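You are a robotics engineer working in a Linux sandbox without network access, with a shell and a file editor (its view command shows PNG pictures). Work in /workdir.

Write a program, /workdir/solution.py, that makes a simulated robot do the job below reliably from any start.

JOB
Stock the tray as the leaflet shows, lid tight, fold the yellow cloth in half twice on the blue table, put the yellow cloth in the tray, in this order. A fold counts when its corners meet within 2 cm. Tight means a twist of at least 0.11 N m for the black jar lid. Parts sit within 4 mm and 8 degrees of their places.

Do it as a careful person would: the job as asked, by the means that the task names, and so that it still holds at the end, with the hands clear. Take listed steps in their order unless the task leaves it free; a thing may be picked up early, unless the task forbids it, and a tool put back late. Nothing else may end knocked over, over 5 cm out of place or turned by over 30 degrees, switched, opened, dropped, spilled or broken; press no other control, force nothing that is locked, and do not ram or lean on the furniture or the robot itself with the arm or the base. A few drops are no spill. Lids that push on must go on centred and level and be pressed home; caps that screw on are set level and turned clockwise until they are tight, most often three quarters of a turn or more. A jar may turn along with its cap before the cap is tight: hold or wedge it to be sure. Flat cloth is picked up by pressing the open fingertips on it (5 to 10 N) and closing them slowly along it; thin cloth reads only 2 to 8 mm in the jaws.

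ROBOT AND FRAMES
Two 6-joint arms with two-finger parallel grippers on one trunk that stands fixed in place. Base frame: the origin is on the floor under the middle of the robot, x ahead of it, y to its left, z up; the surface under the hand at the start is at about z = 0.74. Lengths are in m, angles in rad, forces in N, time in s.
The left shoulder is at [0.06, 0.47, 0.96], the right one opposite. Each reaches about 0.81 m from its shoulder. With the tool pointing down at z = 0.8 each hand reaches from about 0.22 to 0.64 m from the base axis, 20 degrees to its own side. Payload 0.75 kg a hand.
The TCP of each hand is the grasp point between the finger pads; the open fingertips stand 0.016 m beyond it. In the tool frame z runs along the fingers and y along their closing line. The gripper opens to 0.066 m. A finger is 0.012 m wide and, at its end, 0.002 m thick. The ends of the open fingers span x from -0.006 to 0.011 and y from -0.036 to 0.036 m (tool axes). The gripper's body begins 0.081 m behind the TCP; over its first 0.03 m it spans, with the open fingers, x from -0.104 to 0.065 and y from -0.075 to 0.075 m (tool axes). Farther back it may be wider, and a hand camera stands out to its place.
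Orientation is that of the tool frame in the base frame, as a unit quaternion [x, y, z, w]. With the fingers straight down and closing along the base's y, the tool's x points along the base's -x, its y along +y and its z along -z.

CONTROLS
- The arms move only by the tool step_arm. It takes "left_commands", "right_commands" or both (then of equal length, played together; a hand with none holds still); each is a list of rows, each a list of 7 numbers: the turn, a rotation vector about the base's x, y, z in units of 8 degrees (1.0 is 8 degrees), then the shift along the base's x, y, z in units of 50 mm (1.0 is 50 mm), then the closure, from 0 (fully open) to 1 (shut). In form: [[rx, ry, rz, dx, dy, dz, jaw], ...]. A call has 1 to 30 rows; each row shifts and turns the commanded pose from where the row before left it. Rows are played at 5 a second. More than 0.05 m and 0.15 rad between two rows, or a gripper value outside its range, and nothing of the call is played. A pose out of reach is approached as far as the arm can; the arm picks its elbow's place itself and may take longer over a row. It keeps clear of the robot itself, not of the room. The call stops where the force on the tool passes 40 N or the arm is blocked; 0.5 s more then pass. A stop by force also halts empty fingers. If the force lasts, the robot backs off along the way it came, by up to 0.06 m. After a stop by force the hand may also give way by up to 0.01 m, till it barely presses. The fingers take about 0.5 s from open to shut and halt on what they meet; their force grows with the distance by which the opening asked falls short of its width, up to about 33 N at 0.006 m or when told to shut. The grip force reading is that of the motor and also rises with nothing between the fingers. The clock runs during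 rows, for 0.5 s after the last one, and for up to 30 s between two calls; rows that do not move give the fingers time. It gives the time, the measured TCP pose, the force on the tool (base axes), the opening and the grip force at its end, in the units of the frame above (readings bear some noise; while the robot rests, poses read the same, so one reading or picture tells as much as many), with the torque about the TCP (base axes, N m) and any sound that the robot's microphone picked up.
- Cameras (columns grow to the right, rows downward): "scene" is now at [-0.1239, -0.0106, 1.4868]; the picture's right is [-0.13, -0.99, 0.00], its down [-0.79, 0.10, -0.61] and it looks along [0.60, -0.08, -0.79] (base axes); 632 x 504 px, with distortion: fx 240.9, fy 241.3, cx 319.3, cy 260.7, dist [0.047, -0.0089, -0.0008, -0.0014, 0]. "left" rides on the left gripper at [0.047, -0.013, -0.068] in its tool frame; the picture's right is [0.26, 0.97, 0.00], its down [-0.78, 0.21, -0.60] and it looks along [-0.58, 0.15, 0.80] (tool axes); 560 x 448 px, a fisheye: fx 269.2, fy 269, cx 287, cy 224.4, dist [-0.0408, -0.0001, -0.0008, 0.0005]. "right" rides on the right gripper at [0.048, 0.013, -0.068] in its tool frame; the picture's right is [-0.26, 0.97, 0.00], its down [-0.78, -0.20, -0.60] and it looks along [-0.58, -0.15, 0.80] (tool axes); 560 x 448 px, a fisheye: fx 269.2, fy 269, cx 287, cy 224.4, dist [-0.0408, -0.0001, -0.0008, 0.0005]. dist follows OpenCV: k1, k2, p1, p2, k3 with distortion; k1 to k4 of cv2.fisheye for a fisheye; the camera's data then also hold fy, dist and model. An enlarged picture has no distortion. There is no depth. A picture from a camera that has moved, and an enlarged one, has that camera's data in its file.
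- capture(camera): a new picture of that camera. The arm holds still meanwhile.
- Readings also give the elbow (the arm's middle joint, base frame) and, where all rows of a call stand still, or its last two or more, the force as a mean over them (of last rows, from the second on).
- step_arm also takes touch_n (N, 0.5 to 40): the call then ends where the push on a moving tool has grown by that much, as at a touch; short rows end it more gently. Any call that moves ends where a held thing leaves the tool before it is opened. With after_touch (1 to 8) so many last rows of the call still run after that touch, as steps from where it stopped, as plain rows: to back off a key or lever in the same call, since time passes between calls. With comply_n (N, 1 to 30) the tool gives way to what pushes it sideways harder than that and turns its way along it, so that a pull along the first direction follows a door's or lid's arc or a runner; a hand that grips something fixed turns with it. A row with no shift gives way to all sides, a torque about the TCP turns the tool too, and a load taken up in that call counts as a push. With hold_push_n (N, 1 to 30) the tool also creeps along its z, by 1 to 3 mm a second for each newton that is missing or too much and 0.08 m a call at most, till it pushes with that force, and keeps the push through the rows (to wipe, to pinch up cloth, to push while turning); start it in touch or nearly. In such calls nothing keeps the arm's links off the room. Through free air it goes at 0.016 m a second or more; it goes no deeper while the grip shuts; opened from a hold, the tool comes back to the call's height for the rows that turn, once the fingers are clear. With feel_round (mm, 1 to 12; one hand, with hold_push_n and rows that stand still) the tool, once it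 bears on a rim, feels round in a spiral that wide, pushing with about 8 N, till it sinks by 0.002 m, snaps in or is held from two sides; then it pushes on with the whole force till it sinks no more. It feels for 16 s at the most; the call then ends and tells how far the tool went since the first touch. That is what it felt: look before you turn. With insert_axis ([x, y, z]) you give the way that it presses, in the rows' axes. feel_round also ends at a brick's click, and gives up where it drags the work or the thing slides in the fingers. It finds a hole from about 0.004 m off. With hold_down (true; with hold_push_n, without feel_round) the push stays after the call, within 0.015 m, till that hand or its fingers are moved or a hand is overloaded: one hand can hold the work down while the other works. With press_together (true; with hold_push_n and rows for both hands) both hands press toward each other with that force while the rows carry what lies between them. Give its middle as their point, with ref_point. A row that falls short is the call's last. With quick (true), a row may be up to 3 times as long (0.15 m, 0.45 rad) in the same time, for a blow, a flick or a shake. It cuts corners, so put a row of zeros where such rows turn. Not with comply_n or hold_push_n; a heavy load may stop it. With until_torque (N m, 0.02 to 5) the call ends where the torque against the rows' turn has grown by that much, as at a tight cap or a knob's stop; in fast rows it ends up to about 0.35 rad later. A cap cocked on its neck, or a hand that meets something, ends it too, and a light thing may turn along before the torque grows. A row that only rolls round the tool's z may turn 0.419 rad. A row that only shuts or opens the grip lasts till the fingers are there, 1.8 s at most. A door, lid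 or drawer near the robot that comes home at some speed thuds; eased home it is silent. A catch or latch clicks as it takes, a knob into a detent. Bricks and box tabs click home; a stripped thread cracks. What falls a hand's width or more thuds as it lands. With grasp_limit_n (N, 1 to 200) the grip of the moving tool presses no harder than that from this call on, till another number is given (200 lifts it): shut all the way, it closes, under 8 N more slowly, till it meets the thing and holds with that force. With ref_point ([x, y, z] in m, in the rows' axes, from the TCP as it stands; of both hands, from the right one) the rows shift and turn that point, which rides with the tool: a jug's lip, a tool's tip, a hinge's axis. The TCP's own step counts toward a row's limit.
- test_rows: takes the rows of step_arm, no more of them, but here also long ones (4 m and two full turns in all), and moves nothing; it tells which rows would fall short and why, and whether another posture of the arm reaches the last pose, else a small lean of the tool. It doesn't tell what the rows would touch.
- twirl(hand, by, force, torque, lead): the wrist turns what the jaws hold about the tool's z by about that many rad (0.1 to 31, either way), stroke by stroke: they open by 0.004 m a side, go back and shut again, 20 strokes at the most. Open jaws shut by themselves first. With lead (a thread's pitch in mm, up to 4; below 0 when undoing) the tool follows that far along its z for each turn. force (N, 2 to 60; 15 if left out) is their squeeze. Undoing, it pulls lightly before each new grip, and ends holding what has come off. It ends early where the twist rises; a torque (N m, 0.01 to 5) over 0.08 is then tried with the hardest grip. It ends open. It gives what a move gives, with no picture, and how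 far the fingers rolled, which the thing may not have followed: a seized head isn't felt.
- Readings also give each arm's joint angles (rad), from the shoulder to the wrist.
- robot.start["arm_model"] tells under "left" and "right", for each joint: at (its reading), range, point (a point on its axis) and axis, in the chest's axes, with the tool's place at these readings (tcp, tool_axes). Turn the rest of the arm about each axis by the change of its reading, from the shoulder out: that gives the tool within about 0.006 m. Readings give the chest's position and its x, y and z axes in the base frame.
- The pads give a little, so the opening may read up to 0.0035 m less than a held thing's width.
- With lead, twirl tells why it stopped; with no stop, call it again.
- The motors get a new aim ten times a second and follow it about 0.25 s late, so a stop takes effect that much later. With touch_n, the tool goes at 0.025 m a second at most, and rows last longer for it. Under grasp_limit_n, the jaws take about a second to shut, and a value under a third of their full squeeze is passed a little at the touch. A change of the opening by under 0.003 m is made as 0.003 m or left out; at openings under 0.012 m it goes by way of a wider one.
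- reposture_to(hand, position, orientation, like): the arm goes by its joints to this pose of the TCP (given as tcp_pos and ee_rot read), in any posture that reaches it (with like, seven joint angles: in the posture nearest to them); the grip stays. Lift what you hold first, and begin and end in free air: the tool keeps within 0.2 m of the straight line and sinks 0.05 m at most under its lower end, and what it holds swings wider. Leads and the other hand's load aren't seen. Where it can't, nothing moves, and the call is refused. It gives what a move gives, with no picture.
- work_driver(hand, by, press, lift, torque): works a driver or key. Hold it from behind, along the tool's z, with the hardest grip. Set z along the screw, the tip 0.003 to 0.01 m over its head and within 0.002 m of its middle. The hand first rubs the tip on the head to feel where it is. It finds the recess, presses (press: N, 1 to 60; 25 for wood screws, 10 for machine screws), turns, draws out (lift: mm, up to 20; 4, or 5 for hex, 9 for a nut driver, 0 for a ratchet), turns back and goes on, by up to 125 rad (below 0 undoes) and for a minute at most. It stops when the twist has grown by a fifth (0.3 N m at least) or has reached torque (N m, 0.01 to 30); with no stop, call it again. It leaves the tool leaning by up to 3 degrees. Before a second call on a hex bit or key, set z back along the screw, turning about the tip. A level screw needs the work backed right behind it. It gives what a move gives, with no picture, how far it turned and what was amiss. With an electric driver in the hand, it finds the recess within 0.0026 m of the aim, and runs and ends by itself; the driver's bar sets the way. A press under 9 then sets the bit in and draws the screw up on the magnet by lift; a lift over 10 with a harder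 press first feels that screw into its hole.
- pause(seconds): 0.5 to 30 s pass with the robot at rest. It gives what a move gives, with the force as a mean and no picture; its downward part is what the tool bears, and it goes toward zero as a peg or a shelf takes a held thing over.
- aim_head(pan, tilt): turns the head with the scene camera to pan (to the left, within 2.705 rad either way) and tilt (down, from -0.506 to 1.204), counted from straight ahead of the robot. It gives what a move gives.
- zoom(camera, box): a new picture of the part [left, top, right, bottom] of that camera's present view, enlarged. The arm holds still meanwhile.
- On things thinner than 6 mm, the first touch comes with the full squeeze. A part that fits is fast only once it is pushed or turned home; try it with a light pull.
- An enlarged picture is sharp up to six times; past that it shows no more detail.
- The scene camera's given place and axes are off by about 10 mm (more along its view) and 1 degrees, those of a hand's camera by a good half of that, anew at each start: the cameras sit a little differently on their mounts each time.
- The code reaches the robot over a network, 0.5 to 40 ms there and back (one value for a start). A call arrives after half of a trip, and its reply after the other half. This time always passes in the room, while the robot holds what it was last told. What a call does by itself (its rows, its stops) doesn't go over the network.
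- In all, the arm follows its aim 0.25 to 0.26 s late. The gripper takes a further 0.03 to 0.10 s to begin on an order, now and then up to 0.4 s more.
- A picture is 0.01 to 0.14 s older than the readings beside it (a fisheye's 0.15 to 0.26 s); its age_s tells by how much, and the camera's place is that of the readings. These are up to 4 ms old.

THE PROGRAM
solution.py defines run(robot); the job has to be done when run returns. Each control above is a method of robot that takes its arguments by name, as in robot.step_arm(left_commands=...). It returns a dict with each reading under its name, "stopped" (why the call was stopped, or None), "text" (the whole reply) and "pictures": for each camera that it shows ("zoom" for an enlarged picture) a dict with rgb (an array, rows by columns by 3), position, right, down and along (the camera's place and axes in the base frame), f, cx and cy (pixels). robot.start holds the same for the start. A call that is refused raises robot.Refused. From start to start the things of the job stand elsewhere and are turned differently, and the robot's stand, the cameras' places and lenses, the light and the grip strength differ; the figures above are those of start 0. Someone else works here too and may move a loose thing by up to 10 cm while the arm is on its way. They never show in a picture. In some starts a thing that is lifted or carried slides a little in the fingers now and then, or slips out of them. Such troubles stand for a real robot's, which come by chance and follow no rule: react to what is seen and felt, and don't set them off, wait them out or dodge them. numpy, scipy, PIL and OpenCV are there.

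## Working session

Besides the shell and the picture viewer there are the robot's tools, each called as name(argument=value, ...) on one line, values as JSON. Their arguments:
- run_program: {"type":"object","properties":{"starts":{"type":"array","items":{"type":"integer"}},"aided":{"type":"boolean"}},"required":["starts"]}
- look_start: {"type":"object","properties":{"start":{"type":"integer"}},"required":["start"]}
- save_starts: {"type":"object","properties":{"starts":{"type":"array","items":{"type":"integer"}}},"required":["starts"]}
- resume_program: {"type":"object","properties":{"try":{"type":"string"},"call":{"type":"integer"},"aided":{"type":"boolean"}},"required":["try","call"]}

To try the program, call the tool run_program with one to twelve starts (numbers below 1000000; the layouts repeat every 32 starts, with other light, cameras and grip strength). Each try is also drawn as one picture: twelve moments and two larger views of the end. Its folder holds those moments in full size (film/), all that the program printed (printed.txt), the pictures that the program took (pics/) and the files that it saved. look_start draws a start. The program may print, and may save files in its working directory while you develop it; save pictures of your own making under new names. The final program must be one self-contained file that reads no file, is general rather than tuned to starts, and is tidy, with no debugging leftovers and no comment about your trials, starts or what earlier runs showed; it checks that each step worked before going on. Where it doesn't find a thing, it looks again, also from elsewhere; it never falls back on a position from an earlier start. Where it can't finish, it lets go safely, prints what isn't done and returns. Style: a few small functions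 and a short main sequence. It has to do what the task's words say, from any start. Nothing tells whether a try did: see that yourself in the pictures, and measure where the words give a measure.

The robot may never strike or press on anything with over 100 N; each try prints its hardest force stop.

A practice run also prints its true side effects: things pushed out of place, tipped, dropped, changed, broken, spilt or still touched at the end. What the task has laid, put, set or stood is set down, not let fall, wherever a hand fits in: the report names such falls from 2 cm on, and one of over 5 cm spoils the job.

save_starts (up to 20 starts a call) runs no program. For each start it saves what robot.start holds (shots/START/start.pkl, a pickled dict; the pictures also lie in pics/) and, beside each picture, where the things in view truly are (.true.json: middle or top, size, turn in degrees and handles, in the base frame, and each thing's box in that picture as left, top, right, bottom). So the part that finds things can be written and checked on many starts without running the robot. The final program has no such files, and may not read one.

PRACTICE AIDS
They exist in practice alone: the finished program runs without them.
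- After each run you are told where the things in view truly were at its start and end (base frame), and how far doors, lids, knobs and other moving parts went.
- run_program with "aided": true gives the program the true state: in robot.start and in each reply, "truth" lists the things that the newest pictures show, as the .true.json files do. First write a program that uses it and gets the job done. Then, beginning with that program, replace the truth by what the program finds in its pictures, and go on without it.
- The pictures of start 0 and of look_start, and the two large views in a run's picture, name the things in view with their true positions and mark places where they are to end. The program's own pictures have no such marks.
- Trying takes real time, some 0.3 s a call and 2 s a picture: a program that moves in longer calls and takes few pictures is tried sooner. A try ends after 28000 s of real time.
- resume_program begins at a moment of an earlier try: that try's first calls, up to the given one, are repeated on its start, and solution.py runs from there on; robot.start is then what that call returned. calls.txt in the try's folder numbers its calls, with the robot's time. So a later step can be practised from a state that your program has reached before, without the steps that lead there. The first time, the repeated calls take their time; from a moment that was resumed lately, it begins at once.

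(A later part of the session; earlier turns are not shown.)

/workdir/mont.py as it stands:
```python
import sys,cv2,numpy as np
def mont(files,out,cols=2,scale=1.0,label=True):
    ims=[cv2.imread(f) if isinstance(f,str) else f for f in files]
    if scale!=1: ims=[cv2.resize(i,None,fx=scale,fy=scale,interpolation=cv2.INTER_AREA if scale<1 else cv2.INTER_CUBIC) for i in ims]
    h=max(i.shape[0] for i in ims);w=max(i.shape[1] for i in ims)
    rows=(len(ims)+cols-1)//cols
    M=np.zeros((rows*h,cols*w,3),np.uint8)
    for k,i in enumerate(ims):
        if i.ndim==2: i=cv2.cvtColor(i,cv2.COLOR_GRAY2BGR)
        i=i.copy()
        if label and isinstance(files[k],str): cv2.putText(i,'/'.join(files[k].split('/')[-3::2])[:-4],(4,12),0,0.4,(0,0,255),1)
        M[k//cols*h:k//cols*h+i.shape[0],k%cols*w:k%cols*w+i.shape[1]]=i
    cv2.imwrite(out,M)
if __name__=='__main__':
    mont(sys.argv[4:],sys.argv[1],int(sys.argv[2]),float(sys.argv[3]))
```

```bash
cd /workdir && ls && wc -l src/*.py dev/*.py exp/*.py && cat src/10_geometry.py src/20_view.py
```

```text
build.py
dev
exp
mont.py
pics
runs
shots
solution.py
src
start0
tab.py
   90 src/10_geometry.py
  113 src/20_view.py
  181 src/30_arm.py
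  186 src/40_tray.py
   25 dev/calib1.py
   25 dev/calib2.py
   47 dev/calib3.py
   14 dev/calib4.py
   35 dev/design.py
   63 dev/edgefit.py
   13 dev/fric.py
   33 dev/harness.py
  125 dev/lab.py
  625 dev/sol.py
   23 dev/traygeo.py
   18 exp/cal.py
 1616 total
import cv2
import numpy as np
from scipy.spatial.transform import Rotation

TABLE = 0.74  # height of the table top; the arms are calibrated against it
UP = np.array([0.0, 0.0, 1.0])


class Trouble(Exception):
    """A step could not be done."""


# ---------------------------------------------------------------- geometry

def unit(v):
    v = np.asarray(v, float)
    return v / (np.linalg.norm(v, axis=-1, keepdims=True) + 1e-12)


def length(v):
    return np.linalg.norm(v, axis=-1)


def frame(at=(0, 0, 0), turn=(0, 0, 0)):
    """4 x 4 pose from a place and a rotation vector."""
    pose = np.eye(4)
    pose[:3, :3] = cv2.Rodrigues(np.array(turn, float))[0]
    pose[:3, 3] = at
    return pose


def turn_of(pose):
    return Rotation.from_matrix(pose[:3, :3]).as_rotvec()


def apply(pose, points):
    return np.asarray(points, float) @ pose[:3, :3].T + pose[:3, 3]


def inv(pose):
    return np.linalg.inv(pose)


def shifted(pose, by):
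    return frame(by) @ pose


def raised(pose, by):
    return shifted(pose, by * UP)


def nudged(pose, x):
    """The pose shifted by x[:3] and turned about its own origin by x[3:], in base axes."""
    return frame(pose[:3, 3] + x[:3], x[3:]) @ frame(-pose[:3, 3]) @ pose


def gap(start, end):
    """The nudge that takes start to end."""
    return np.r_[end[:3, 3] - start[:3, 3], turn_of(end @ inv(start))]


def tool(at, heading=0.0, lean=0.0):
    """Tool pose whose fingers point down, leaning by `lean` towards `heading` (degrees)."""
    return frame(at, np.radians(heading) * UP) @ frame(turn=(0, np.radians(180 - lean), 0))


def bearing(v):
    return np.degrees(np.arctan2(v[1], v[0]))


def towards(degrees):
    return np.array([np.cos(np.radians(degrees)), np.sin(np.radians(degrees)), 0.0])


def wrapped(degrees):
    return (degrees + 180) % 360 - 180


def solve(residual, x, spread, rounds=3, tolerance=np.inf):
    """Robust Gauss-Newton with a zero-mean prior; gives the solution and its information."""
    x, spread = np.array(x, float), np.asarray(spread, float)
    for _ in range(rounds):
        r = residual(x)
        slope = np.stack([(residual(x + d) - r) / 1e-4 for d in np.diag(spread * 1e-4)], 1)
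        weighted = slope.T / (1 + (r / tolerance) ** 2)
        information = weighted @ slope + np.eye(len(x))
        x -= spread * np.linalg.solve(information, weighted @ r + x / spread)
    return x, information / np.outer(spread, spread)


# ---------------------------------------------------------------- pictures

def stated_pose(picture):
    pose = frame(picture["position"])
    axes = np.array([picture["right"], picture["down"], picture["along"]]).T
    pose[:3, :3] = Rotation.from_matrix(axes).as_matrix()
    return pose


class View:
    """A picture together with the corrected pose of its camera."""

    def __init__(self, picture, correction, hand=None, width=0.0):
        self.picture, self.hand, self.width = picture, hand, width
        self.rgb = np.asarray(picture["rgb"], np.float32)
        self.pose = correction @ stated_pose(picture)
        self.eye = self.pose[:3, 3]

    def project(self, points):
        p = self.picture
        x, y, z = np.moveaxis((np.asarray(points, float) - self.eye) @ self.pose[:3, :3], -1, 0)
        k = p.get("dist")
        if p.get("model") == "fisheye":
            r = np.hypot(x, y) + 1e-12
            angle = np.arctan2(r, z)
            scale = angle * np.polyval([k[3], k[2], k[1], k[0], 1], angle ** 2) / r
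            a, b = x * scale, y * scale
        else:
            a, b = x / np.maximum(z, 1e-3), y / np.maximum(z, 1e-3)
            if k is not None:
                r2 = np.minimum(a * a + b * b, 3.0)
                scale = np.polyval([k[4], k[1], k[0], 1], r2)
                a, b = (a * scale + 2 * k[2] * a * b + k[3] * (r2 + 2 * a * a),
                        b * scale + 2 * k[3] * a * b + k[2] * (r2 + 2 * b * b))
        return np.stack([p["cx"] + p["f"] * a, p["cy"] + p.get("fy", p["f"]) * b], -1)

    def contains(self, pixels):
        size = np.array(self.rgb.shape[1::-1])
        inside = np.all((pixels > 2) & (pixels < size - 3), axis=-1)
        if self.picture.get("model") == "fisheye":
            inside &= length(pixels - size / 2) < 0.49 * size[0]
        return inside

    def hidden(self, points):
        """Which of these points lie behind the fingers of the hand that goes with this view."""
        if self.hand is None:
            return np.zeros(np.shape(points)[:-1], bool)
        points, eye = apply(inv(self.hand), points), apply(inv(self.hand), self.eye)
        ray = unit(points - eye)[..., None, :]
        near = np.maximum(-ray @ eye - 0.075, 0.03)
        steps = np.minimum(near + np.arange(0, 0.11, 0.004), length(points - eye)[..., None])
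        return hand_distance(eye + ray * steps[..., None], self.width).min(-1) < 0.0015


def sample(image, pixels):
    """Bilinear values of an image at an array of pixel positions."""
    count = pixels[..., 0].size
    flat = np.zeros((-count % 1024 + count, 2), np.float32)
    flat[:count] = pixels.reshape(-1, 2)
    values = cv2.remap(image, flat.reshape(-1, 1024, 2), None, cv2.INTER_LINEAR, borderMode=cv2.BORDER_REPLICATE)
    return values.reshape(len(flat), -1)[:count].reshape(pixels.shape[:-1] + image.shape[2:])


def blur(image, sigma):
    return cv2.GaussianBlur(np.asarray(image, np.float32), (0, 0), sigma)


def plane_grid(low, high, step, z):
    xs, ys = (np.arange(a, b, step) for a, b in zip(low, high))
    return np.stack(np.meshgrid(xs, ys, [z], indexing="ij"), -1)[:, :, 0]


def edge_pixels(view, edges, pose):
    """Picture positions and inward normals of a shape's edge points."""
    points, along, inward = edges[:3]
    at, ahead, inside = (view.project(apply(pose, points + 1e-4 * d)) for d in (0, along, inward))
    normal = unit((ahead - at)[:, ::-1] * [1, -1])
    return at, normal * np.sign(((inside - at) * normal).sum(1))[:, None]


def find_edges(view, shape, pose, reach):
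    """For each edge point of the shape, the best matching picture edge within `reach` pixels."""
    edges = shape.edges(apply(inv(pose), view.eye))
    at, normal = edge_pixels(view, edges, pose)
    steps = np.arange(-reach - 1, reach + 1.01, 0.5)
    colours = sample(blur(view.rgb, 0.9), at[:, None] + steps[:, None] * normal[:, None])
    strength = shape.contrast(colours[:, 2:] - colours[:, :-2], colours[:, 1:-1], edges)
    steps = steps[1:-1]
    best = (strength * np.exp(-0.3 * (steps / reach) ** 2)).argmax(1)
    inner = np.clip(best, 1, len(steps) - 2)
    before, peak, after = (strength[np.arange(len(at)), inner + d] for d in (-1, 0, 1))
    offset = steps[inner] + 0.5 * np.clip((after - before) / np.maximum(2 * (2 * peak - before - after), 1e-3), -1, 1)
    seen = view.contains(at) & ~view.hidden(apply(pose, edges[0]))
    found = seen & (best == inner) & (peak > 4)
    targets = at + (offset + shape.bias(edges))[:, None] * normal
    return edges[0][found], targets[found], normal[found], seen.sum()


def fit_shape(views, shape, place, spread, x=None, reaches=(8, 5, 3, 2)):
    """Fit the parameters of place(x) to picture edges; gives x, its information and the matched share."""
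    x = np.zeros(len(spread)) if x is None else x
    for reach in reaches:
        matches = [find_edges(view, shape, place(x), reach) for view in views]

        def residual(x):
            pose = place(x)
            return np.concatenate([((view.project(apply(pose, points)) - targets) * normals).sum(1)
                                   for view, (points, targets, normals, _) in zip(views, matches)]) / 0.8

        x, information = solve(residual, x, spread, 3, max(0.6, reach / 3))
    return x, information, (np.abs(residual(x)) < 1).sum() / max(sum(m[3] for m in matches), 30)
```

```bash
cd /workdir && cat src/30_arm.py src/40_tray.py
```

```text
# ---------------------------------------------------------------- arms

OPEN = 0.066
JOINTS = [0, 1, 3, 4, 5, 6]
SLACK = np.array([2, 20, 8, 3, 4, 2]) * 1e-3  # friction dead band of each joint (rad)
# spread of an arm's errors: joint zeros, place and turn of its base, place and turn of its camera
ARM_SPREAD = np.r_[0.03, 0.02, 0.02, 0.08, 0.04, 0.05, [0.004] * 3, [0.01] * 3, [0.006] * 3, [0.008] * 3]


def hand_distance(points, width):
    """Rough distance of points (tool axes) from a gripper that is open by `width`."""
    x, y, z = np.moveaxis(points, -1, 0)
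    y, back = np.abs(y), 0.016 - z
    out = y - width / 2

    def box(x0, x1, half, z0, z1):
        return np.max([x0 - x, x - x1, y - half, z0 - z, z - z1], 0)

    fingers = np.max([-back, back - 0.1, -out, 0.9 * (out - np.minimum(0.003 + 0.48 * back, 0.04)),
                      -x - 0.006 - 0.2 * back, 0.9 * (x - np.minimum(0.007 + 0.45 * back, 0.035))], 0)
    return np.min([fingers, box(-0.035, 0.04, 0.078, -0.25, -0.08), box(0.035, 0.068, 0.028, -0.1, -0.058),
                   box(-0.12, 0, 0.026, -0.15, -0.081)], 0)


class Arm:
    """One arm: its calibrated kinematics and its moves. All poses are true poses, not readings."""

    def __init__(self, robot, side):
        self.robot, self.side = robot, side
        model = robot.start["arm_model"][side]
        chest = np.array(robot.start["chest position"])
        self.zero = np.array(model["at"])[JOINTS]
        self.pivots = np.array(model["point"])[JOINTS] + chest
        self.axes = unit(np.array(model["axis"])[JOINTS])
        self.home = frame(model["tcp"] + chest, Rotation.from_matrix(np.array(model["tool_axes"]).T).as_rotvec())
        self.shoulder = self.pivots[1]
        self.sign = np.sign(self.shoulder[1])
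        self.limits = np.array(model["range"])[JOINTS] + np.array([[0.1, -0.1]] * 6)
        self.limits[2, 0] = 0.6  # never quite stretched out
        self.error = np.zeros(len(ARM_SPREAD))
        self.camera = inv(self.read_pose(robot.start)) @ stated_pose(robot.start["pictures"][side])
        self.reply, self.closure, self.drive = robot.start, 0.0, np.zeros(6)

    def read_pose(self, reply):
        return frame(reply[self.side + "_tcp_pos"], Rotation.from_quat(reply[self.side + "_ee_rot"]).as_rotvec())

    def chain(self, q):
        """Nominal tool pose and Jacobian at the joint angles q."""
        pose, pivots, axes = np.eye(4), [], []
        for pivot, axis, angle in zip(self.pivots, self.axes, q - self.zero):
            pivots.append(apply(pose, pivot))
            axes.append(pose[:3, :3] @ axis)
            link = frame(turn=axis * angle)
            link[:3, 3] = pivot - link[:3, :3] @ pivot
            pose = pose @ link
        pose = pose @ self.home
        return pose, np.vstack([np.cross(axes, pose[:3, 3] - np.array(pivots)).T, np.transpose(axes)])

    def base(self, error):
        return frame(self.shoulder + error[6:9], error[9:12]) @ frame(-self.shoulder)

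    def correction(self, q, error):
        """What turns a pose read at the joint angles q into the true one."""
        return self.base(error) @ self.chain(q + error[:6])[0] @ inv(self.chain(q)[0])

    def camera_correction(self, q, error):
        read = self.chain(q)[0]
        mount = nudged(self.camera, error[12:]) @ inv(self.camera)
        return self.correction(q, error) @ read @ mount @ inv(read)

    @property
    def q(self):
        return np.array(self.reply[self.side + "_joint angles"])[JOINTS]

    @property
    def pose(self):
        return self.correction(self.q, self.error) @ self.read_pose(self.reply)

    @property
    def width(self):
        return self.reply[self.side + "_grip_width"]

    @property
    def force(self):
        return np.array(self.reply[self.side + "_ft_force"])

    def joints_for(self, pose, q=None):
        """Joint readings at which the tool has this pose, starting the search at q."""
        pose = inv(self.base(self.error)) @ pose
        if q is None:
            wrist = apply(pose, (0, 0, -0.2)) - self.shoulder
            waist = np.radians(bearing(wrist)) * self.axes[0, 2]
            roll = np.radians(wrapped(bearing(wrist) - bearing(np.cross(pose[:3, 1], UP)))) * self.axes[0, 2]
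            pitch = np.arccos(np.clip(-pose[2, 2], -1, 1)) * np.sign(pose[:2, 2] @ wrist[:2])
            elbow = 0.2 + 2 * np.arccos(min(length(wrist) / 0.606, 0.99))
            shoulder = 1.47 - elbow / 2 - np.arcsin(wrist[2] / length(wrist))
            q = [waist, shoulder, elbow, 0, np.pi - pitch - shoulder - elbow, roll]
        q = q + self.error[:6]
        for _ in range(30):
            now, jacobian = self.chain(q)
            miss = gap(now, pose)
            if length(miss) < 1e-5:
                break
            step = np.linalg.solve(jacobian.T @ jacobian + 1e-5 * np.eye(6), jacobian.T @ miss)
            q = q + step * min(1, 0.4 / np.abs(step).max())
        return q - self.error[:6], length(miss) < 1e-3

    def reaches(self, *poses):
        for pose in poses:
            if not 0.2 < length(apply(pose, (0, 0, -0.2)) - self.shoulder) < 0.6:
                return False
            q, found = self.joints_for(pose)
            if not found or abs(q[4]) < 0.25 or np.any(q < self.limits[:, 0]) or np.any(q > self.limits[:, 1]):
                return False
        return True

    def call(self, control, **arguments):
        self.reply = getattr(self.robot, control)(**arguments)
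        return self.reply

    def rows(self, poses, speed=0.2, counts=None):
        """Rows that take the tool through these poses, and the number of rows for each."""
        rows, used = [], []
        true, q = self.pose, self.joints_for(self.pose, self.q)[0]
        read, slack = self.chain(q)[0], np.zeros(6)
        for i, pose in enumerate(poses):
            way = gap(true, pose)
            count = counts[i] if counts else int(max(length(way[:3]) * 5 / speed, length(way[3:]) * 1.6 / speed)) + 1
            for k in range(1, count + 1):
                aim = self.joints_for(nudged(true, way * k / count), q)[0]
                drive = np.where(np.abs(aim - q) > 0.001, np.sign(aim - q), self.drive)
                slack += SLACK * (drive - self.drive) / 2
                q, self.drive = aim, drive
                step = gap(read, self.chain(q + slack)[0])
                read = nudged(read, step)
                parts = int(max(length(step[:3]) / 0.049, length(step[3:]) / 0.145)) + 1
                rows += [np.r_[step[3:] / np.radians(8), step[:3] / 0.05] / parts] * parts
            true = pose
            used.append(count)
        return [[*map(float, row), self.closure] for row in rows], used

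    def play(self, rows, **options):
        for i in range(0, len(rows), 30):
            if self.call("step_arm", **{self.side + "_commands": rows[i:i + 30]}, **options)["stopped"]:
                break
        return self.reply["stopped"]

    def rest(self, count=1):
        return [[0.0] * 6 + [self.closure]] * count

    def move(self, *poses, speed=0.2, **options):
        """Go through the poses in straight lines; gives why the move was stopped, if it was."""
        stopped = self.play(self.rows(poses, speed)[0], **options)
        trace("move", self.side, np.round(poses[-1][:3, 3], 4), np.round(gap(poses[-1], self.pose) * ([1e3] * 3 + [57] * 3), 1), self.force, self.width, stopped or "")  #DEV
        return stopped

    def settle(self, pose, across=0.001, along=0.003, tries=6):
        """Correct the last move until the tool rests at the pose."""
        for _ in range(tries):
            miss = gap(self.pose, pose)
            if length(miss[:2]) < across and abs(miss[2]) < along and length(miss[3:]) < 0.02:
                return
            self.move(pose, speed=0.1)

    def grip(self, width, wait=4, **options):
        self.closure = float(np.clip(1 - width / OPEN, 0, 1))
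        self.play(self.rest(wait), **options)
        return self.width

    def look(self, box=None):
        self.play(self.rest())
        q = self.q
        if box is None:
            picture = self.robot.capture(camera=self.side)["pictures"][self.side]
        else:
            picture = self.robot.zoom(camera=self.side, box=box)["pictures"]["zoom"]
        view = View(picture, self.camera_correction(q, self.error), self.pose, self.width)
        view.q = q
        return view


# ---------------------------------------------------------------- the tray and the calibration

def redness(rgb):
    return rgb[..., 0] - 0.7 * rgb[..., 2]


class Tray:
    """The tray's shape: origin under its middle, the rack of holes towards +x."""

    HALF, HEIGHT, RACK = np.array([0.154, 0.12]), 0.03, 0.086
    HOLES = {"jar": (0.080, 0.023), "spray": (0.010, 0.016), "roll-on": (-0.043, 0.0108), "stick": (-0.092, 0.0089)}

    def __init__(self, pose):
        self.pose = pose

    def hole(self, name):
        return apply(self.pose, (0.12, self.HOLES[name][0], self.HEIGHT))

    def edges(self, eye):
        """Points, tangents and wood-side normals of the rims and outlines, and their pixel bias."""
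        parts = []
        for y, radius in self.HOLES.values():
            out = np.array([towards(a) for a in np.linspace(0, 360, int(radius * 1500), endpoint=False)])
            parts.append(((0.12, y, self.HEIGHT) + radius * out, out, np.full(len(out), -0.3)))
        (x, y), rack = self.HALF, self.RACK
        for start, end, bias in [((x, -y), (x, y), 0), ((x, y), (rack, y), 0), ((rack, -y), (x, -y), 0),
                                 ((rack - 3e-4, y), (rack - 3e-4, -y), 1.2),
                                 ((rack, y), (-x, y), None), ((-x, y), (-x, -y), None), ((-x, -y), (rack, -y), None)]:
            start, end = np.r_[start, self.HEIGHT], np.r_[end, self.HEIGHT]
            points = np.linspace(start, end, int(length(end - start) / 0.006))[1:-1]
            along = unit(end - start)
            inward = np.cross(UP, along)
            if bias is None:  # a rounded wall: its outline depends on the eye
                if (eye - start) @ inward < 0.01:
                    continue
                points = points + 0.003 * (inward - UP + unit(np.cross(along, start - eye)) * -1)
            parts.append((points, np.tile(inward, (len(points), 1)), np.full(len(points), bias or 0)))
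        points, inward, bias = map(np.concatenate, zip(*parts))
        return points, np.cross(inward, UP), inward, bias

    @staticmethod
    def contrast(change, colour, edges):
        return redness(change)

    @staticmethod
    def bias(edges):
        return -edges[3]

    def covers(self, points, margin=0.0):
        return np.all(np.abs(apply(inv(self.pose), points)[..., :2]) < self.HALF + margin, axis=-1)


def rough_tray(view):
    """Where the picture best shows a wooden rectangle with four dark holes on blue."""
    grid = plane_grid((0.1, -0.7), (0.9, 0.7), 0.003, TABLE + Tray.HEIGHT)
    rgb = sample(view.rgb, view.project(grid))
    wood = np.clip((rgb[..., 0] - rgb[..., 2]) / (rgb.sum(-1) + 10) * 6, -1, 1).astype(np.float32)
    dark = np.log(blur(rgb[..., 0], 6) + 5) - np.log(blur(rgb[..., 0], 1) + 5)
    patch = plane_grid((-0.21, -0.21), (0.2101, 0.2101), 0.003, 0)
    best = (-np.inf, None)
    for yaw in np.radians(np.arange(-45, 46, 3)):
        local = apply(frame(turn=-yaw * UP), patch)[..., :2]
        outside = (np.abs(local) - Tray.HALF).max(-1)
        outline = (outside < 0) * (outside > -0.03) / 1.0 - (outside > 0) * (outside < 0.03) / 1.0
        holes = sum(length(local - (0.12, y)) < radius for y, radius in Tray.HOLES.values()) / 1.0
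        score = sum(cv2.matchTemplate(image, np.float32(mask / np.abs(mask).sum()), cv2.TM_CCORR)
                    for image, mask in ((wood, outline), (dark, holes)))
        i, j = np.unravel_index(score.argmax(), score.shape)
        if score[i, j] > best[0]:
            best = (score[i, j], frame((*grid[i + 70, j + 70, :2], TABLE), yaw * UP))
    return best[1]


def sight_tray(view, tray, spread, search=0):
    """The camera's pose as the tray shows it, and its information; None if the tray does not fit."""
    def place(x):
        return view.pose @ inv(nudged(view.pose, x)) @ tray.pose

    x = np.zeros(6)
    if search:
        smooth = blur(redness(view.rgb), 3)
        edges = tray.edges(apply(inv(tray.pose), view.eye))

        def score(x):
            at, normal = edge_pixels(view, edges, place(x))
            return (np.clip(sample(smooth, at + normal) - sample(smooth, at - normal), -6, 6) * view.contains(at)).sum()

        pans = np.radians(np.arange(-search, search + 0.1, 1.25))
        x = max((np.r_[0, 0, 0, view.pose[:3, :3] @ (a, b, c)] for a in pans for b in pans for c in pans[1::3]), key=score)
    x, information, share = fit_shape([view], tray, place, spread, x, (12, 8, 5, 3, 2))
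    trace("sight", np.round(x * ([1e3] * 3 + [57] * 3), 1), round(share, 2))  #DEV
    return (nudged(view.pose, x), information) if share > 0.45 else None


def looking(wrist, target, heading):
    """Tool pose with the wrist at a given place and the hand camera turned to the target."""
    pose = tool(wrist, heading)
    for _ in range(3):
        have, want = pose[:3, :3] @ unit((-0.35, 0, 0.94)), unit(target - apply(pose, (0.047, 0, 0.132)))
        pose = nudged(pose, np.r_[0, 0, 0, np.cross(have, want)])
    return pose @ frame((0, 0, 0.2))


class Bench:
    """The robot at its table: both arms, the head camera and the tray, in one calibrated frame."""

    # wrist places and headings from which each hand camera looks at the tray to calibrate its arm
    SIGHTS = {"right": [((0.23, -0.40, 1.12), 10), ((0.23, -0.16, 1.04), 10), ((0.23, -0.16, 1.04), 90),
                        ((0.50, -0.18, 1.06), 90), ((0.50, -0.18, 1.11), -60), ((0.51, -0.40, 1.06), -30)],
              "left": [((0.30, 0.20, 1.14), 10), ((0.21, -0.05, 1.06), 10), ((0.21, -0.06, 1.02), -95),
                       ((0.39, 0.02, 1.06), -125), ((0.46, 0.10, 1.06), 10), ((0.48, 0.20, 1.06), -40)]}

    def __init__(self, robot):
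        self.robot = robot
        self.left, self.right = self.arms = Arm(robot, "left"), Arm(robot, "right")
        self.head, self.correction, self.tray = None, np.eye(4), None

    def park(self, *arms):
        """Take the hands up and aside, out of the head camera's way."""
        for arm in arms or self.arms:
            home = tool((0.3, 0.45 * arm.sign, 1.06))
            if length(gap(arm.pose, home)) > 0.05:
                arm.move(raised(arm.pose, max(TABLE + 0.17 - arm.pose[2, 3], 0)), home, speed=0.24)

    def look(self, centre=None, radius=0.1):
        """A head picture: the whole view, or enlarged to a ball of this radius."""
        if centre is None:
            self.head = self.robot.capture(camera="scene")["pictures"]["scene"]
            return View(self.head, self.correction)
        whole = View(self.head, self.correction)
        size = np.array(whole.rgb.shape[1::-1])
        depth = (centre - whole.eye) @ whole.pose[:3, 2]
        half = size * np.clip(self.head["f"] * radius / depth / size[1], 1 / 14, 0.49)
        middle = np.clip(whole.project(centre), half, size - half)
        box = [int(round(v)) for v in np.r_[middle - half, middle + half]]
        return View(self.robot.zoom(camera="scene", box=box)["pictures"]["zoom"], self.correction)

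    def find_tray(self):
        """Find the tray, and by it the true pose of the head camera over the table."""
        for pan, tilt in ((0.0, 0.88), (-0.35, 0.8), (0.35, 0.95)):
            self.robot.aim_head(pan=pan, tilt=tilt)
            self.tray = Tray(rough_tray(self.look()))
            view = self.look(self.tray.pose[:3, 3], 0.19)
            sight = sight_tray(view, self.tray, [0.03] * 3 + [0.03] * 3)
            if sight:
                self.correction = sight[0] @ inv(view.pose)
                return
        raise Trouble("the tray was not found")

    def calibrate(self):
        """Fit the arms' errors and the tray's place to hand pictures of the tray."""
        sights, first = [], self.tray.pose
        spread = np.r_[ARM_SPREAD, ARM_SPREAD, 0.02, 0.02, 0.03]
        x = np.zeros(len(spread))

        def parts(x):
            return {self.left: x[:18], self.right: x[18:36]}, nudged(first, np.r_[x[36:38], 0, 0, 0, x[38]])

        def residual(x):
            errors, tray = parts(x)
            return np.concatenate([weight @ gap(tray @ seen, arm.camera_correction(q, errors[arm]) @ stated)
                                   for arm, q, stated, seen, weight in sights])

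        for arm in (self.right, self.left):
            for wrist, heading in self.SIGHTS[arm.side]:
                arm.move(looking(wrist, apply(self.tray.pose, (0.03, 0, 0.02)), heading), speed=0.24)
                view, known = arm.look(), sum(sight[0] is arm for sight in sights)
                sight = (known and sight_tray(view, self.tray, [0.015] * 3 + [0.05] * 3, 2.5)
                         or sight_tray(view, self.tray, [0.02] * 3 + [0.1] * 3, 8.75))
                if not sight:
                    continue
                doubt = inv(sight[1]) + np.diag([3e-4] * 3 + [1e-3] * 3) ** 2
                sights.append((arm, view.q, stated_pose(view.picture), inv(self.tray.pose) @ sight[0],
                               np.linalg.cholesky(inv(doubt)).T))
                x = solve(residual, x, spread, 3, 4.0 if known > 2 else np.inf)[0]
                errors, tray = parts(x)
                self.left.error, self.right.error = errors[self.left], errors[self.right]
                self.correction = tray @ inv(self.tray.pose) @ self.correction
                self.tray.pose = tray
            self.park(arm)
            if sum(sight[0] is arm for sight in sights) < 3:
                raise Trouble(f"the {arm.side} hand's camera could not make out the tray")
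        trace("calibrated", np.round(np.abs(residual(x)).reshape(-1, 6).max(1), 1), self.tray.pose[:3, 3], np.degrees(turn_of(self.tray.pose)))  #DEV
        for arm in self.arms: trace(arm.side, np.round(np.degrees(arm.error[:6]), 2), np.round(arm.error[6:] * 1000, 1))  #DEV
```

```bash
cd /workdir && cat dev/harness.py exp/cal.py build.py dev/lab.py; for s in 1 8 12; do echo == $s; grep -E "sight|calibrated" runs/009_start$s/log.txt; done; ls runs/009_start1 | head -80
```

```text
import pickle, time, os, sys, traceback
np.set_printoptions(precision=4, suppress=True, linewidth=200)
REC = None
def trace(*a):
    if REC: REC.log(*a)
    elif os.environ.get('TRACE'): print(*a)
def keep(name, thing):
    if REC: pickle.dump(thing, open(f'{REC.n:04d}_{name}.pkl', 'wb'))
def draw(name, image):
    if REC: cv2.imwrite(f'{REC.n:04d}_{name}.png', np.uint8(np.clip(image, 0, 255))[..., ::-1])
def truth(name):
    return REC.truth.get(name)
class Rec:
    def __init__(s, robot):
        global REC
        REC = s; s.truth = {}
        s._r = robot; s.Refused = robot.Refused; s.start = robot.start; s.n = 0; s.t0 = time.time()
        s.f = open('log.pkl', 'wb'); s.txt = open('log.txt', 'w'); s._dump('start', {}, robot.start); s.last = robot.start
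    def _dump(s, name, kw, r):
        q = {k: v for k, v in r.items() if k != 'pictures'}
        q['pictures'] = {k: {a: b for a, b in v.items() if a != 'rgb'} for k, v in r.get('pictures', {}).items()}
        for k, v in r.get('pictures', {}).items(): cv2.imwrite(f'p{s.n:04d}_{k}.png', np.asarray(v['rgb'])[..., ::-1], [cv2.IMWRITE_PNG_COMPRESSION, 1])
        for t in r.get('truth', None) or []: s.truth[t['name']] = t
        pickle.dump((s.n, name, kw, q), s.f); s.f.flush()
    def log(s, *a):
        print(f'[{s.n} t={s.last.get("time", 0):.0f}]', *a, file=s.txt, flush=True)
    def __getattr__(s, name):
        fn = getattr(s._r, name)
        def call(**kw):
            r = fn(**kw); s.n += 1; s._dump(name, kw, r)
            if 'time' in r: s.last = r
            return r
        return call
def run(robot):
    robot=Rec(robot); b=Bench(robot)
    b.park(); b.find_tray(); b.calibrate()
    keep('cal',dict(left=b.left.error,right=b.right.error,correction=b.correction,tray=b.tray.pose,head=b.head))
    b.look((0.45,0.03,0.76),0.2); b.look((0.55,0.33,0.76),0.17); b.look((0.72,-0.16,0.86),0.2)
    for n in ('white tester jar','tester spray','orange roll-on','massage stick','black jar lid'):
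        b.look(np.array(truth(n)['centre']),0.05)
    for n in ('white tester jar','tester spray','orange roll-on','massage stick','black jar lid'):
        c=np.array(truth(n)['centre']); arm=b.left if c[1]>0 else b.right
        b.park(b.left if arm is b.right else b.right)
        h=bearing(c-arm.shoulder)
        for back,z,lean in ((0.06,0.85,25),(0.01,0.85,10)):
            T=tool((*(c-towards(h)*back)[:2],z),h,lean)
            if not arm.reaches(T): continue
            arm.move(raised(T,0.03),T); arm.settle(T); v=arm.look(); keep('view',(n,v.pose,v.hand))
            u=v.project(c); v=arm.look([int(u[0]-70),int(u[1]-70),int(u[0]+70),int(u[1]+70)]); keep('view',(n,v.pose,v.hand))
        arm.move(raised(T,0.06))
    b.park()
"""joins src/*.py; `python3 build.py` gives the final program, `python3 build.py exp/x.py` a practice program"""
import sys,glob,re
text=''.join(open(f).read() for f in sorted(glob.glob('/workdir/src/*.py')))
if len(sys.argv)>1:
    text+='\n\n'+open('/workdir/dev/harness.py').read()+'\n\n'+open(sys.argv[1]).read()
    open('/workdir/solution.py','w').write(text)
    open('/workdir/dev/sol.py','w').write(text)
else:
    text=''.join(l for l in text.splitlines(True) if not l.rstrip().endswith('#DEV')).rstrip()+'\n'
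    open('/workdir/solution.py','w').write(text)
compile(text,'solution.py','exec')
"""development helpers (not part of the final program)"""
import numpy as np, pickle, time, json, glob, os, cv2
from scipy.spatial.transform import Rotation as Rot
np.set_printoptions(precision=4, suppress=True, linewidth=200)
class Rec:
    def __init__(s, robot):
        s._r=robot; s.Refused=robot.Refused; s.start=robot.start; s.n=0; s.t0=time.time()
        s.f=open('log.pkl','wb'); s.txt=open('log.txt','w'); s._dump('start',{},robot.start); s.last=robot.start
    def _dump(s,name,kw,r):
        q={k:v for k,v in r.items() if k!='pictures'}
        q['pictures']={k:{a:b for a,b in v.items() if a!='rgb'} for k,v in r.get('pictures',{}).items()}
        pickle.dump((s.n,name,kw,q),s.f); s.f.flush()
    def log(s,*a):
        print(f'[{s.n} t={s.last.get("time",0):.0f} w={time.time()-s.t0:.0f}]',*a,file=s.txt,flush=True)
    def __getattr__(s,name):
        fn=getattr(s._r,name)
        def call(**kw):
            r=fn(**kw); s.n+=1; s._dump(name,kw,r)
            if 'time' in r: s.last=r
            return r
        return call
def load(run):
    out=[]
    with open(f'{run}/log.pkl','rb') as f:
        while True:
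            try: out.append(pickle.load(f))
            except EOFError: return out
def pic(run,n,name=None):
    f=glob.glob(f'{run}/pics/{n:03d}_{name or "*"}.png')[0]
    c=json.load(open(f[:-4]+'.json'))
    c={k:(np.array(v) if isinstance(v,list) else v) for k,v in c.items()}
    c['rgb']=cv2.imread(f)[:,:,::-1].copy()
    return c
DOWN=Rot.from_quat([0,1,0,0])
def pose(r,h): return np.array(r[h+'_tcp_pos']),Rot.from_quat(r[h+'_ee_rot'])
def rows(p0,R0,p1,R1,jaw,step=0.04,ang=0.12):
    w=(R1*R0.inv()).as_rotvec(); d=np.array(p1)-p0
    n=max(1,int(np.ceil(max(np.linalg.norm(d)/step,np.linalg.norm(w)/ang))))
    return [[*(w/n/np.radians(8)),*(d/n/0.05),jaw]]*n
def tool(yaw=0,lean=0,az=0):
    """tool turned by yaw about vertical, its fingers leaning by lean towards azimuth az (degrees)"""
    a=np.radians(az)
    return Rot.from_rotvec(np.radians(lean)*np.array([np.sin(a),-np.cos(a),0]))*Rot.from_euler('z',yaw,degrees=True)*DOWN
class Arm:
    def __init__(s,rb,h):
        s.rb=rb;s.h=h;s.p,s.R=pose(rb.last,h);s.jaw=0
    def go(s,p=None,R=None,jaw=None,step=0.04,ang=0.12,extra=0,**kw):
        p=s.p if p is None else np.array(p,float);R=s.R if R is None else R
        if jaw is not None:s.jaw=jaw
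        rr=rows(s.p,s.R,p,R,s.jaw,step,ang)+[[0]*6+[s.jaw]]*extra
        for i in range(0,len(rr),30):
            r=s.rb.step_arm(**{s.h+'_commands':[list(map(float,x)) for x in rr[i:i+30]]},**kw)
        s.p,s.R=p,R
        s.rep(r)
        return r
    def rep(s,r):
        m,Q=pose(r,s.h)
        s.rb.log(s.h,'cmd',s.p,'err mm',np.round((m-s.p)*1000,1),'deg',np.round(np.degrees((Q*s.R.inv()).as_rotvec()),1),'F',r[s.h+'_ft_force'],'T',r[s.h+'_ft_torque'],'w',r[s.h+'_grip_width'],r[s.h+'_grip_force'],r['stopped'] or '')
    def sync(s): s.p,s.R=pose(s.rb.last,s.h)

def cam_axes(c): return np.array([c['right'],c['down'],c['along']])
def project_cam(c,q):
    q=np.asarray(q,float); x,y,z=q[...,0],q[...,1],q[...,2]
    k=c.get('dist',None)
    if c.get('model')=='fisheye':
        r=np.hypot(x,y)+1e-12; t=np.arctan2(r,z); d=t*(1+k[0]*t**2+k[1]*t**4+k[2]*t**6+k[3]*t**8)/r; a,b=x*d,y*d
    else:
        a,b=x/z,y/z
        if k is not None:
            r2=a*a+b*b; s=1+k[0]*r2+k[1]*r2**2+k[4]*r2**3
            a,b=a*s+2*k[2]*a*b+k[3]*(r2+2*a*a),b*s+k[2]*(r2+2*b*b)+2*k[3]*a*b
    return np.stack([c['cx']+c['f']*a,c['cy']+c.get('fy',c['f'])*b],-1)
def project(c,P): return project_cam(c,(np.asarray(P,float)-c['position'])@cam_axes(c).T)
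def rays(c,uv):
    uv=np.asarray(uv,float); a=(uv[...,0]-c['cx'])/c['f']; b=(uv[...,1]-c['cy'])/c.get('fy',c['f']); k=c.get('dist',None)
    if c.get('model')=='fisheye':
        d=np.hypot(a,b)+1e-12; t=d.copy()
        for _ in range(8): t=d/(1+k[0]*t**2+k[1]*t**4+k[2]*t**6+k[3]*t**8)
        q=np.stack([a/d*np.sin(t),b/d*np.sin(t),np.cos(t)],-1)
    else:
        if k is not None:
            p=cv2.undistortPoints(np.stack([a,b],-1).reshape(-1,1,2),np.eye(3),np.array(k,float)).reshape(a.shape+(2,)); a,b=p[...,0],p[...,1]
        q=np.stack([a,b,np.ones_like(a)],-1)
    return q@cam_axes(c)
def onplane(c,uv,z):
    d=rays(c,uv); return c['position']+d*((z-c['position'][2])/d[...,2])[...,None]
def moved(c,x):
    c=dict(c); Q=Rot.from_rotvec(x[3:6]); c['position']=c['position']+x[:3]
    for k in('right','down','along'): c[k]=Q.apply(c[k])
    return c
def pics(run,name): 
    return [pic(run,int(os.path.basename(f)[:3]),name) for f in sorted(glob.glob(f'{run}/pics/*_{name}.png'))]

def fk(model,q,chest=np.array([0,0,0.96]),full=False):
    """tool pose from joint angles"""
    R=Rot.identity(); t=np.zeros(3); pts=[];axs=[]
    for i in range(7):
        a=np.array(model['axis'][i],float); p=np.array(model['point'][i])
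        if not a.any(): continue
        a/=np.linalg.norm(a)
        pts.append(R.apply(p)+t+chest); axs.append(R.apply(a))
        Q=Rot.from_rotvec(a*(q[i]-model['at'][i])); t=t+R.apply(p-Q.apply(p)); R=R*Q
    T=R.apply(model['tcp'])+t+chest; Q=R*Rot.from_matrix(np.array(model['tool_axes']).T)
    return (T,Q,np.array(pts),np.array(axs)) if full else (T,Q)

def rodr(v): return cv2.Rodrigues(np.asarray(v,float))[0]
def rlog(R): return Rot.from_matrix(R).as_rotvec()
class Kin:
    def __init__(s,m):
        J=[0,1,3,4,5,6]; s.at=np.array(m['at'])[J]; s.pt=np.array(m['point'])[J]+[0,0,.96]; a=np.array(m['axis'])[J]; s.ax=a/np.linalg.norm(a,axis=1)[:,None]
        s.tcp=np.array(m['tcp'])+[0,0,.96]; s.R=Rot.from_matrix(np.array(m['tool_axes']).T).as_matrix()
    def fk(s,q):
        R=np.eye(3);t=np.zeros(3);P=[];A=[]
        for p,a,d in zip(s.pt,s.ax,q-s.at):
            P.append(R@p+t);A.append(R@a);Q=rodr(a*d);t=t+R@(p-Q@p);R=R@Q
        T=R@s.tcp+t;A=np.array(A)
        return T,R@s.R,np.vstack([np.cross(A,T-np.array(P)).T,A.T]),np.array(P)
    def ik(s,p,R,q):
        q=np.array(q,float)
        for _ in range(30):
            T,Q,Jm,_=s.fk(q);e=np.r_[p-T,rlog(R@Q.T)]
            if abs(e).max()<1e-6:break
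            d=np.linalg.solve(Jm.T@Jm+1e-6*np.eye(6),Jm.T@e);q+=d*min(1,.3/abs(d).max())
        return q
def joints(r,h): return np.delete(r[h+'_joint angles'],2)
== 1
[5 t=5] sight [ 7.7 38.   1.  -0.2 -0.3 -2.8] 1.0
[8 t=8] sight [-12.6  15.4  -5.6  -4.2   0.   -0.8] 0.85
[11 t=10] sight [-2.7  1.5  3.7  0.4 -1.2 -0.4] 0.79
[14 t=15] sight [-3.1  0.5 -3.5  0.2  0.1 -0. ] 0.87
[17 t=18] sight [-1.5  0.4 -1.  -0.6 -0.1 -0.4] 1.0
[21 t=28] sight [-0.1 -0.4 -0.6 -0.   0.1 -0.1] 0.99
[24 t=31] sight [ 1.   0.8  0.  -0.2  0.2 -0. ] 0.99
[28 t=36] sight [ 74.8 -11.4  23.6  -2.   10.9  -1.3] 0.5
[31 t=40] sight [  4.5  20.5 -31.   -2.2  -5.5  -3.3] 0.32
[31 t=40] sight [-5.6 27.5 -2.4 -6.1 -2.4 -9.4] 0.58
[34 t=44] sight [-34.4   2.   -4.8   0.   -6.1   4. ] 0.75
[37 t=47] sight [-7.  14.3 25.9  2.6  2.7  1.8] 0.64
[40 t=55] sight [-19.1  -0.6 -11.5   0.8  -1.9   0.4] 0.86
[43 t=58] sight [-10.1   5.4  -2.3   1.   -1.6  -0.5] 0.64
[44 t=62] calibrated [ 1.8  0.8  0.9  1.2  0.8  0.8 31.9 14.1  4.2 29.5  7.   4.8] [ 0.4464 -0.2999  0.74  ] [ 0.      0.     -1.7649]
== 8
[5 t=5] sight [-18.2  15.   17.4  -0.4   0.    0. ] 1.0
[8 t=8] sight [ 15.9 -10.4   0.5  -0.7   2.1   3.8] 0.71
[11 t=10] sight [-11.8  22.7  -4.8   1.4  -3.4  -0.3] 0.84
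[14 t=14] sight [-1.   2.4  0.4 -0.2  0.5 -0.3] 0.92
[17 t=17] sight [-5.   1.   0.1 -0.  -0.8 -0.5] 1.0
[20 t=22] sight [-1.2 -0.8  0.2  0.4  0.   0. ] 1.0
[23 t=25] sight [-0.3  0.5  0.1  0.1 -0.  -0. ] 1.0
[27 t=31] sight [47.3 -0.5 30.7  2.2  4.8 -5.8] 0.51
[30 t=34] sight [ -3.  -34.9 -20.    5.4   0.2   5.3] 0.26
[30 t=34] sight [-43.4  -7.2  -9.9   0.4  -0.9  -5.4] 0.67
[33 t=38] sight [-24.4   8.3 -11.   -2.3  -4.3  -1.8] 0.21
[33 t=38] sight [14.6 16.2 -5.3  0.5 -4.4  0.3] 0.8
[36 t=42] sight [14.6 -4.2  2.6  0.3  4.5  0.2] 0.33
[36 t=42] sight [ 23.7 -12.3  -7.3  -0.6   5.3  -0.3] 0.32
[39 t=46] sight [-36.3  -1.7   5.7   3.4  -0.8   2.6] 0.74
[42 t=49] sight [ 10.  -11.  -17.   -0.6   1.6  -0.1] 0.59
[43 t=53] calibrated [ 5.4  1.1  0.7  1.   0.8  0.4 11.4  2.8  7.7 18.7 12.5] [ 0.4871 -0.2157  0.74  ] [0.     0.     1.7628]
== 12
[5 t=5] sight [10.6  5.  -5.8  0.3 -0.1 -0.8] 1.0
[8 t=8] sight [ 4.9 -0.9  4.9  0.2  3.4  1. ] 0.89
[11 t=11] sight [ 6.7  0.  -1.3 -1.7 -0.2 -1. ] 0.85
[14 t=14] sight [ 0.3 -5.6  0.6  0.1 -0.   0. ] 0.87
[17 t=17] sight [ 0.4 -0.8 -0.4 -0.2 -0.  -0.2] 1.0
[20 t=23] sight [ 1.2 -1.4  0.   0.   0.4 -0. ] 0.99
[23 t=26] sight [ 0.5 -0.2 -0.1 -0.3  0.3 -0. ] 1.0
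[27 t=31] sight [56.5  2.8 20.5 -1.3  4.3 -3.6] 0.43
[30 t=34] sight [32.7 35.6 -2.9 -1.3 -0.4 -9.3] 0.41
[33 t=38] sight [-8.8 -1.9 -0.3  2.2 -2.3 -4.3] 0.73
[36 t=40] sight [-2.6  2.4 -5.9 -1.8 -2.2 -0.3] 0.79
[39 t=45] sight [-1.2  2.9 -3.6  0.4 -0.3  0.4] 0.88
[42 t=48] sight [-0.3 -0.1  1.2  0.   0.1  0. ] 0.79
[43 t=52] calibrated [3.  1.  0.7 0.8 0.9 1.3 0.7 1.4 1.  0.7] [ 0.4411 -0.2851  0.74  ] [ 0.     0.    -0.932]
0044_cal.pkl
0057_view.pkl
0059_view.pkl
0063_view.pkl
0065_view.pkl
0071_view.pkl
0073_view.pkl
0077_view.pkl
0079_view.pkl
0087_view.pkl
0089_view.pkl
0095_view.pkl
0097_view.pkl
0104_view.pkl
0106_view.pkl
0111_view.pkl
0113_view.pkl
0121_view.pkl
0123_view.pkl
0127_view.pkl
0129_view.pkl
calls.txt
film
film.png
log.pkl
log.txt
p0000_left.png
p0000_right.png
p0000_scene.png
p0004_scene.png
p0005_zoom.png
p0008_right.png
p0011_right.png
p0014_right.png
p0017_right.png
p0021_right.png
p0024_right.png
p0028_left.png
p0031_left.png
p0034_left.png
p0037_left.png
p0040_left.png
p0043_left.png
p0045_zoom.png
p0046_zoom.png
p0047_zoom.png
p0048_zoom.png
p0049_zoom.png
p0050_zoom.png
p0051_zoom.png
p0052_zoom.png
p0057_left.png
p0059_zoom.png
p0063_left.png
p0065_zoom.png
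p0071_left.png
p0073_zoom.png
p0077_left.png
p0079_zoom.png
p0087_left.png
p0089_zoom.png
p0095_left.png
p0097_zoom.png
p0104_right.png
p0106_zoom.png
p0111_right.png
p0113_zoom.png
p0121_left.png
p0123_zoom.png
p0127_left.png
p0129_zoom.png
pics
printed.txt
solution.py
```

```bash
cd /workdir && python3 mont.py /tmp/m.png 3 1 runs/009_start1/p00{28,31,34,37,40,43}_left.png; grep -E "^\[[0-9]+ t=[0-9]+\] (left|right) " runs/009_start*/log.txt; cat runs/009_start1/printed.txt | head -40
```

```text
runs/009_start1/log.txt:[44 t=62] left [ 0.41  0.88 -2.27  0.3   1.01  1.95] [  6.2   0.7   8.   -6.1  29.2  -0.8  -5.7  -4.7   3.8 -12.9  13.7  -0.3]
runs/009_start1/log.txt:[44 t=62] right [-0.24 -0.33 -0.34 -5.3   1.63  2.11] [-6.6  0.2 -0.2 -9.1  6.6 -0.5 -2.1 -2.7  4.2  2.4  0.6  1.1]
runs/009_start12/log.txt:[43 t=52] left [ 0.72 -0.04  0.01 -0.05 -0.86 -5.24] [-0.9  1.2 -0.3  2.6  0.7 -1.4 -2.2  0.1  3.8 -3.9 -8.5  2.4]
runs/009_start12/log.txt:[43 t=52] right [-1.24  0.13 -0.13  1.93  4.06 -1.95] [ 1.6 -1.   0.2  4.9 -1.  -2.4  3.6  6.2 -6.7  2.1 -8.2 -1.3]
runs/009_start8/log.txt:[43 t=53] left [-0.    2.82  0.24 -2.15  1.87 -0.96] [  2.3  -4.4  21.8 -34.2   7.5  -0.    1.8  -3.7 -19.3  -4.9   6.7   0.7]
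runs/009_start8/log.txt:[43 t=53] right [ 2.51  0.62  0.18 -3.21  0.54  2.09] [-2.   4.3  2.1 -2.2 -9.5  4.9  2.1 -2.8  4.5 -5.7 -6.2  1.2]
```

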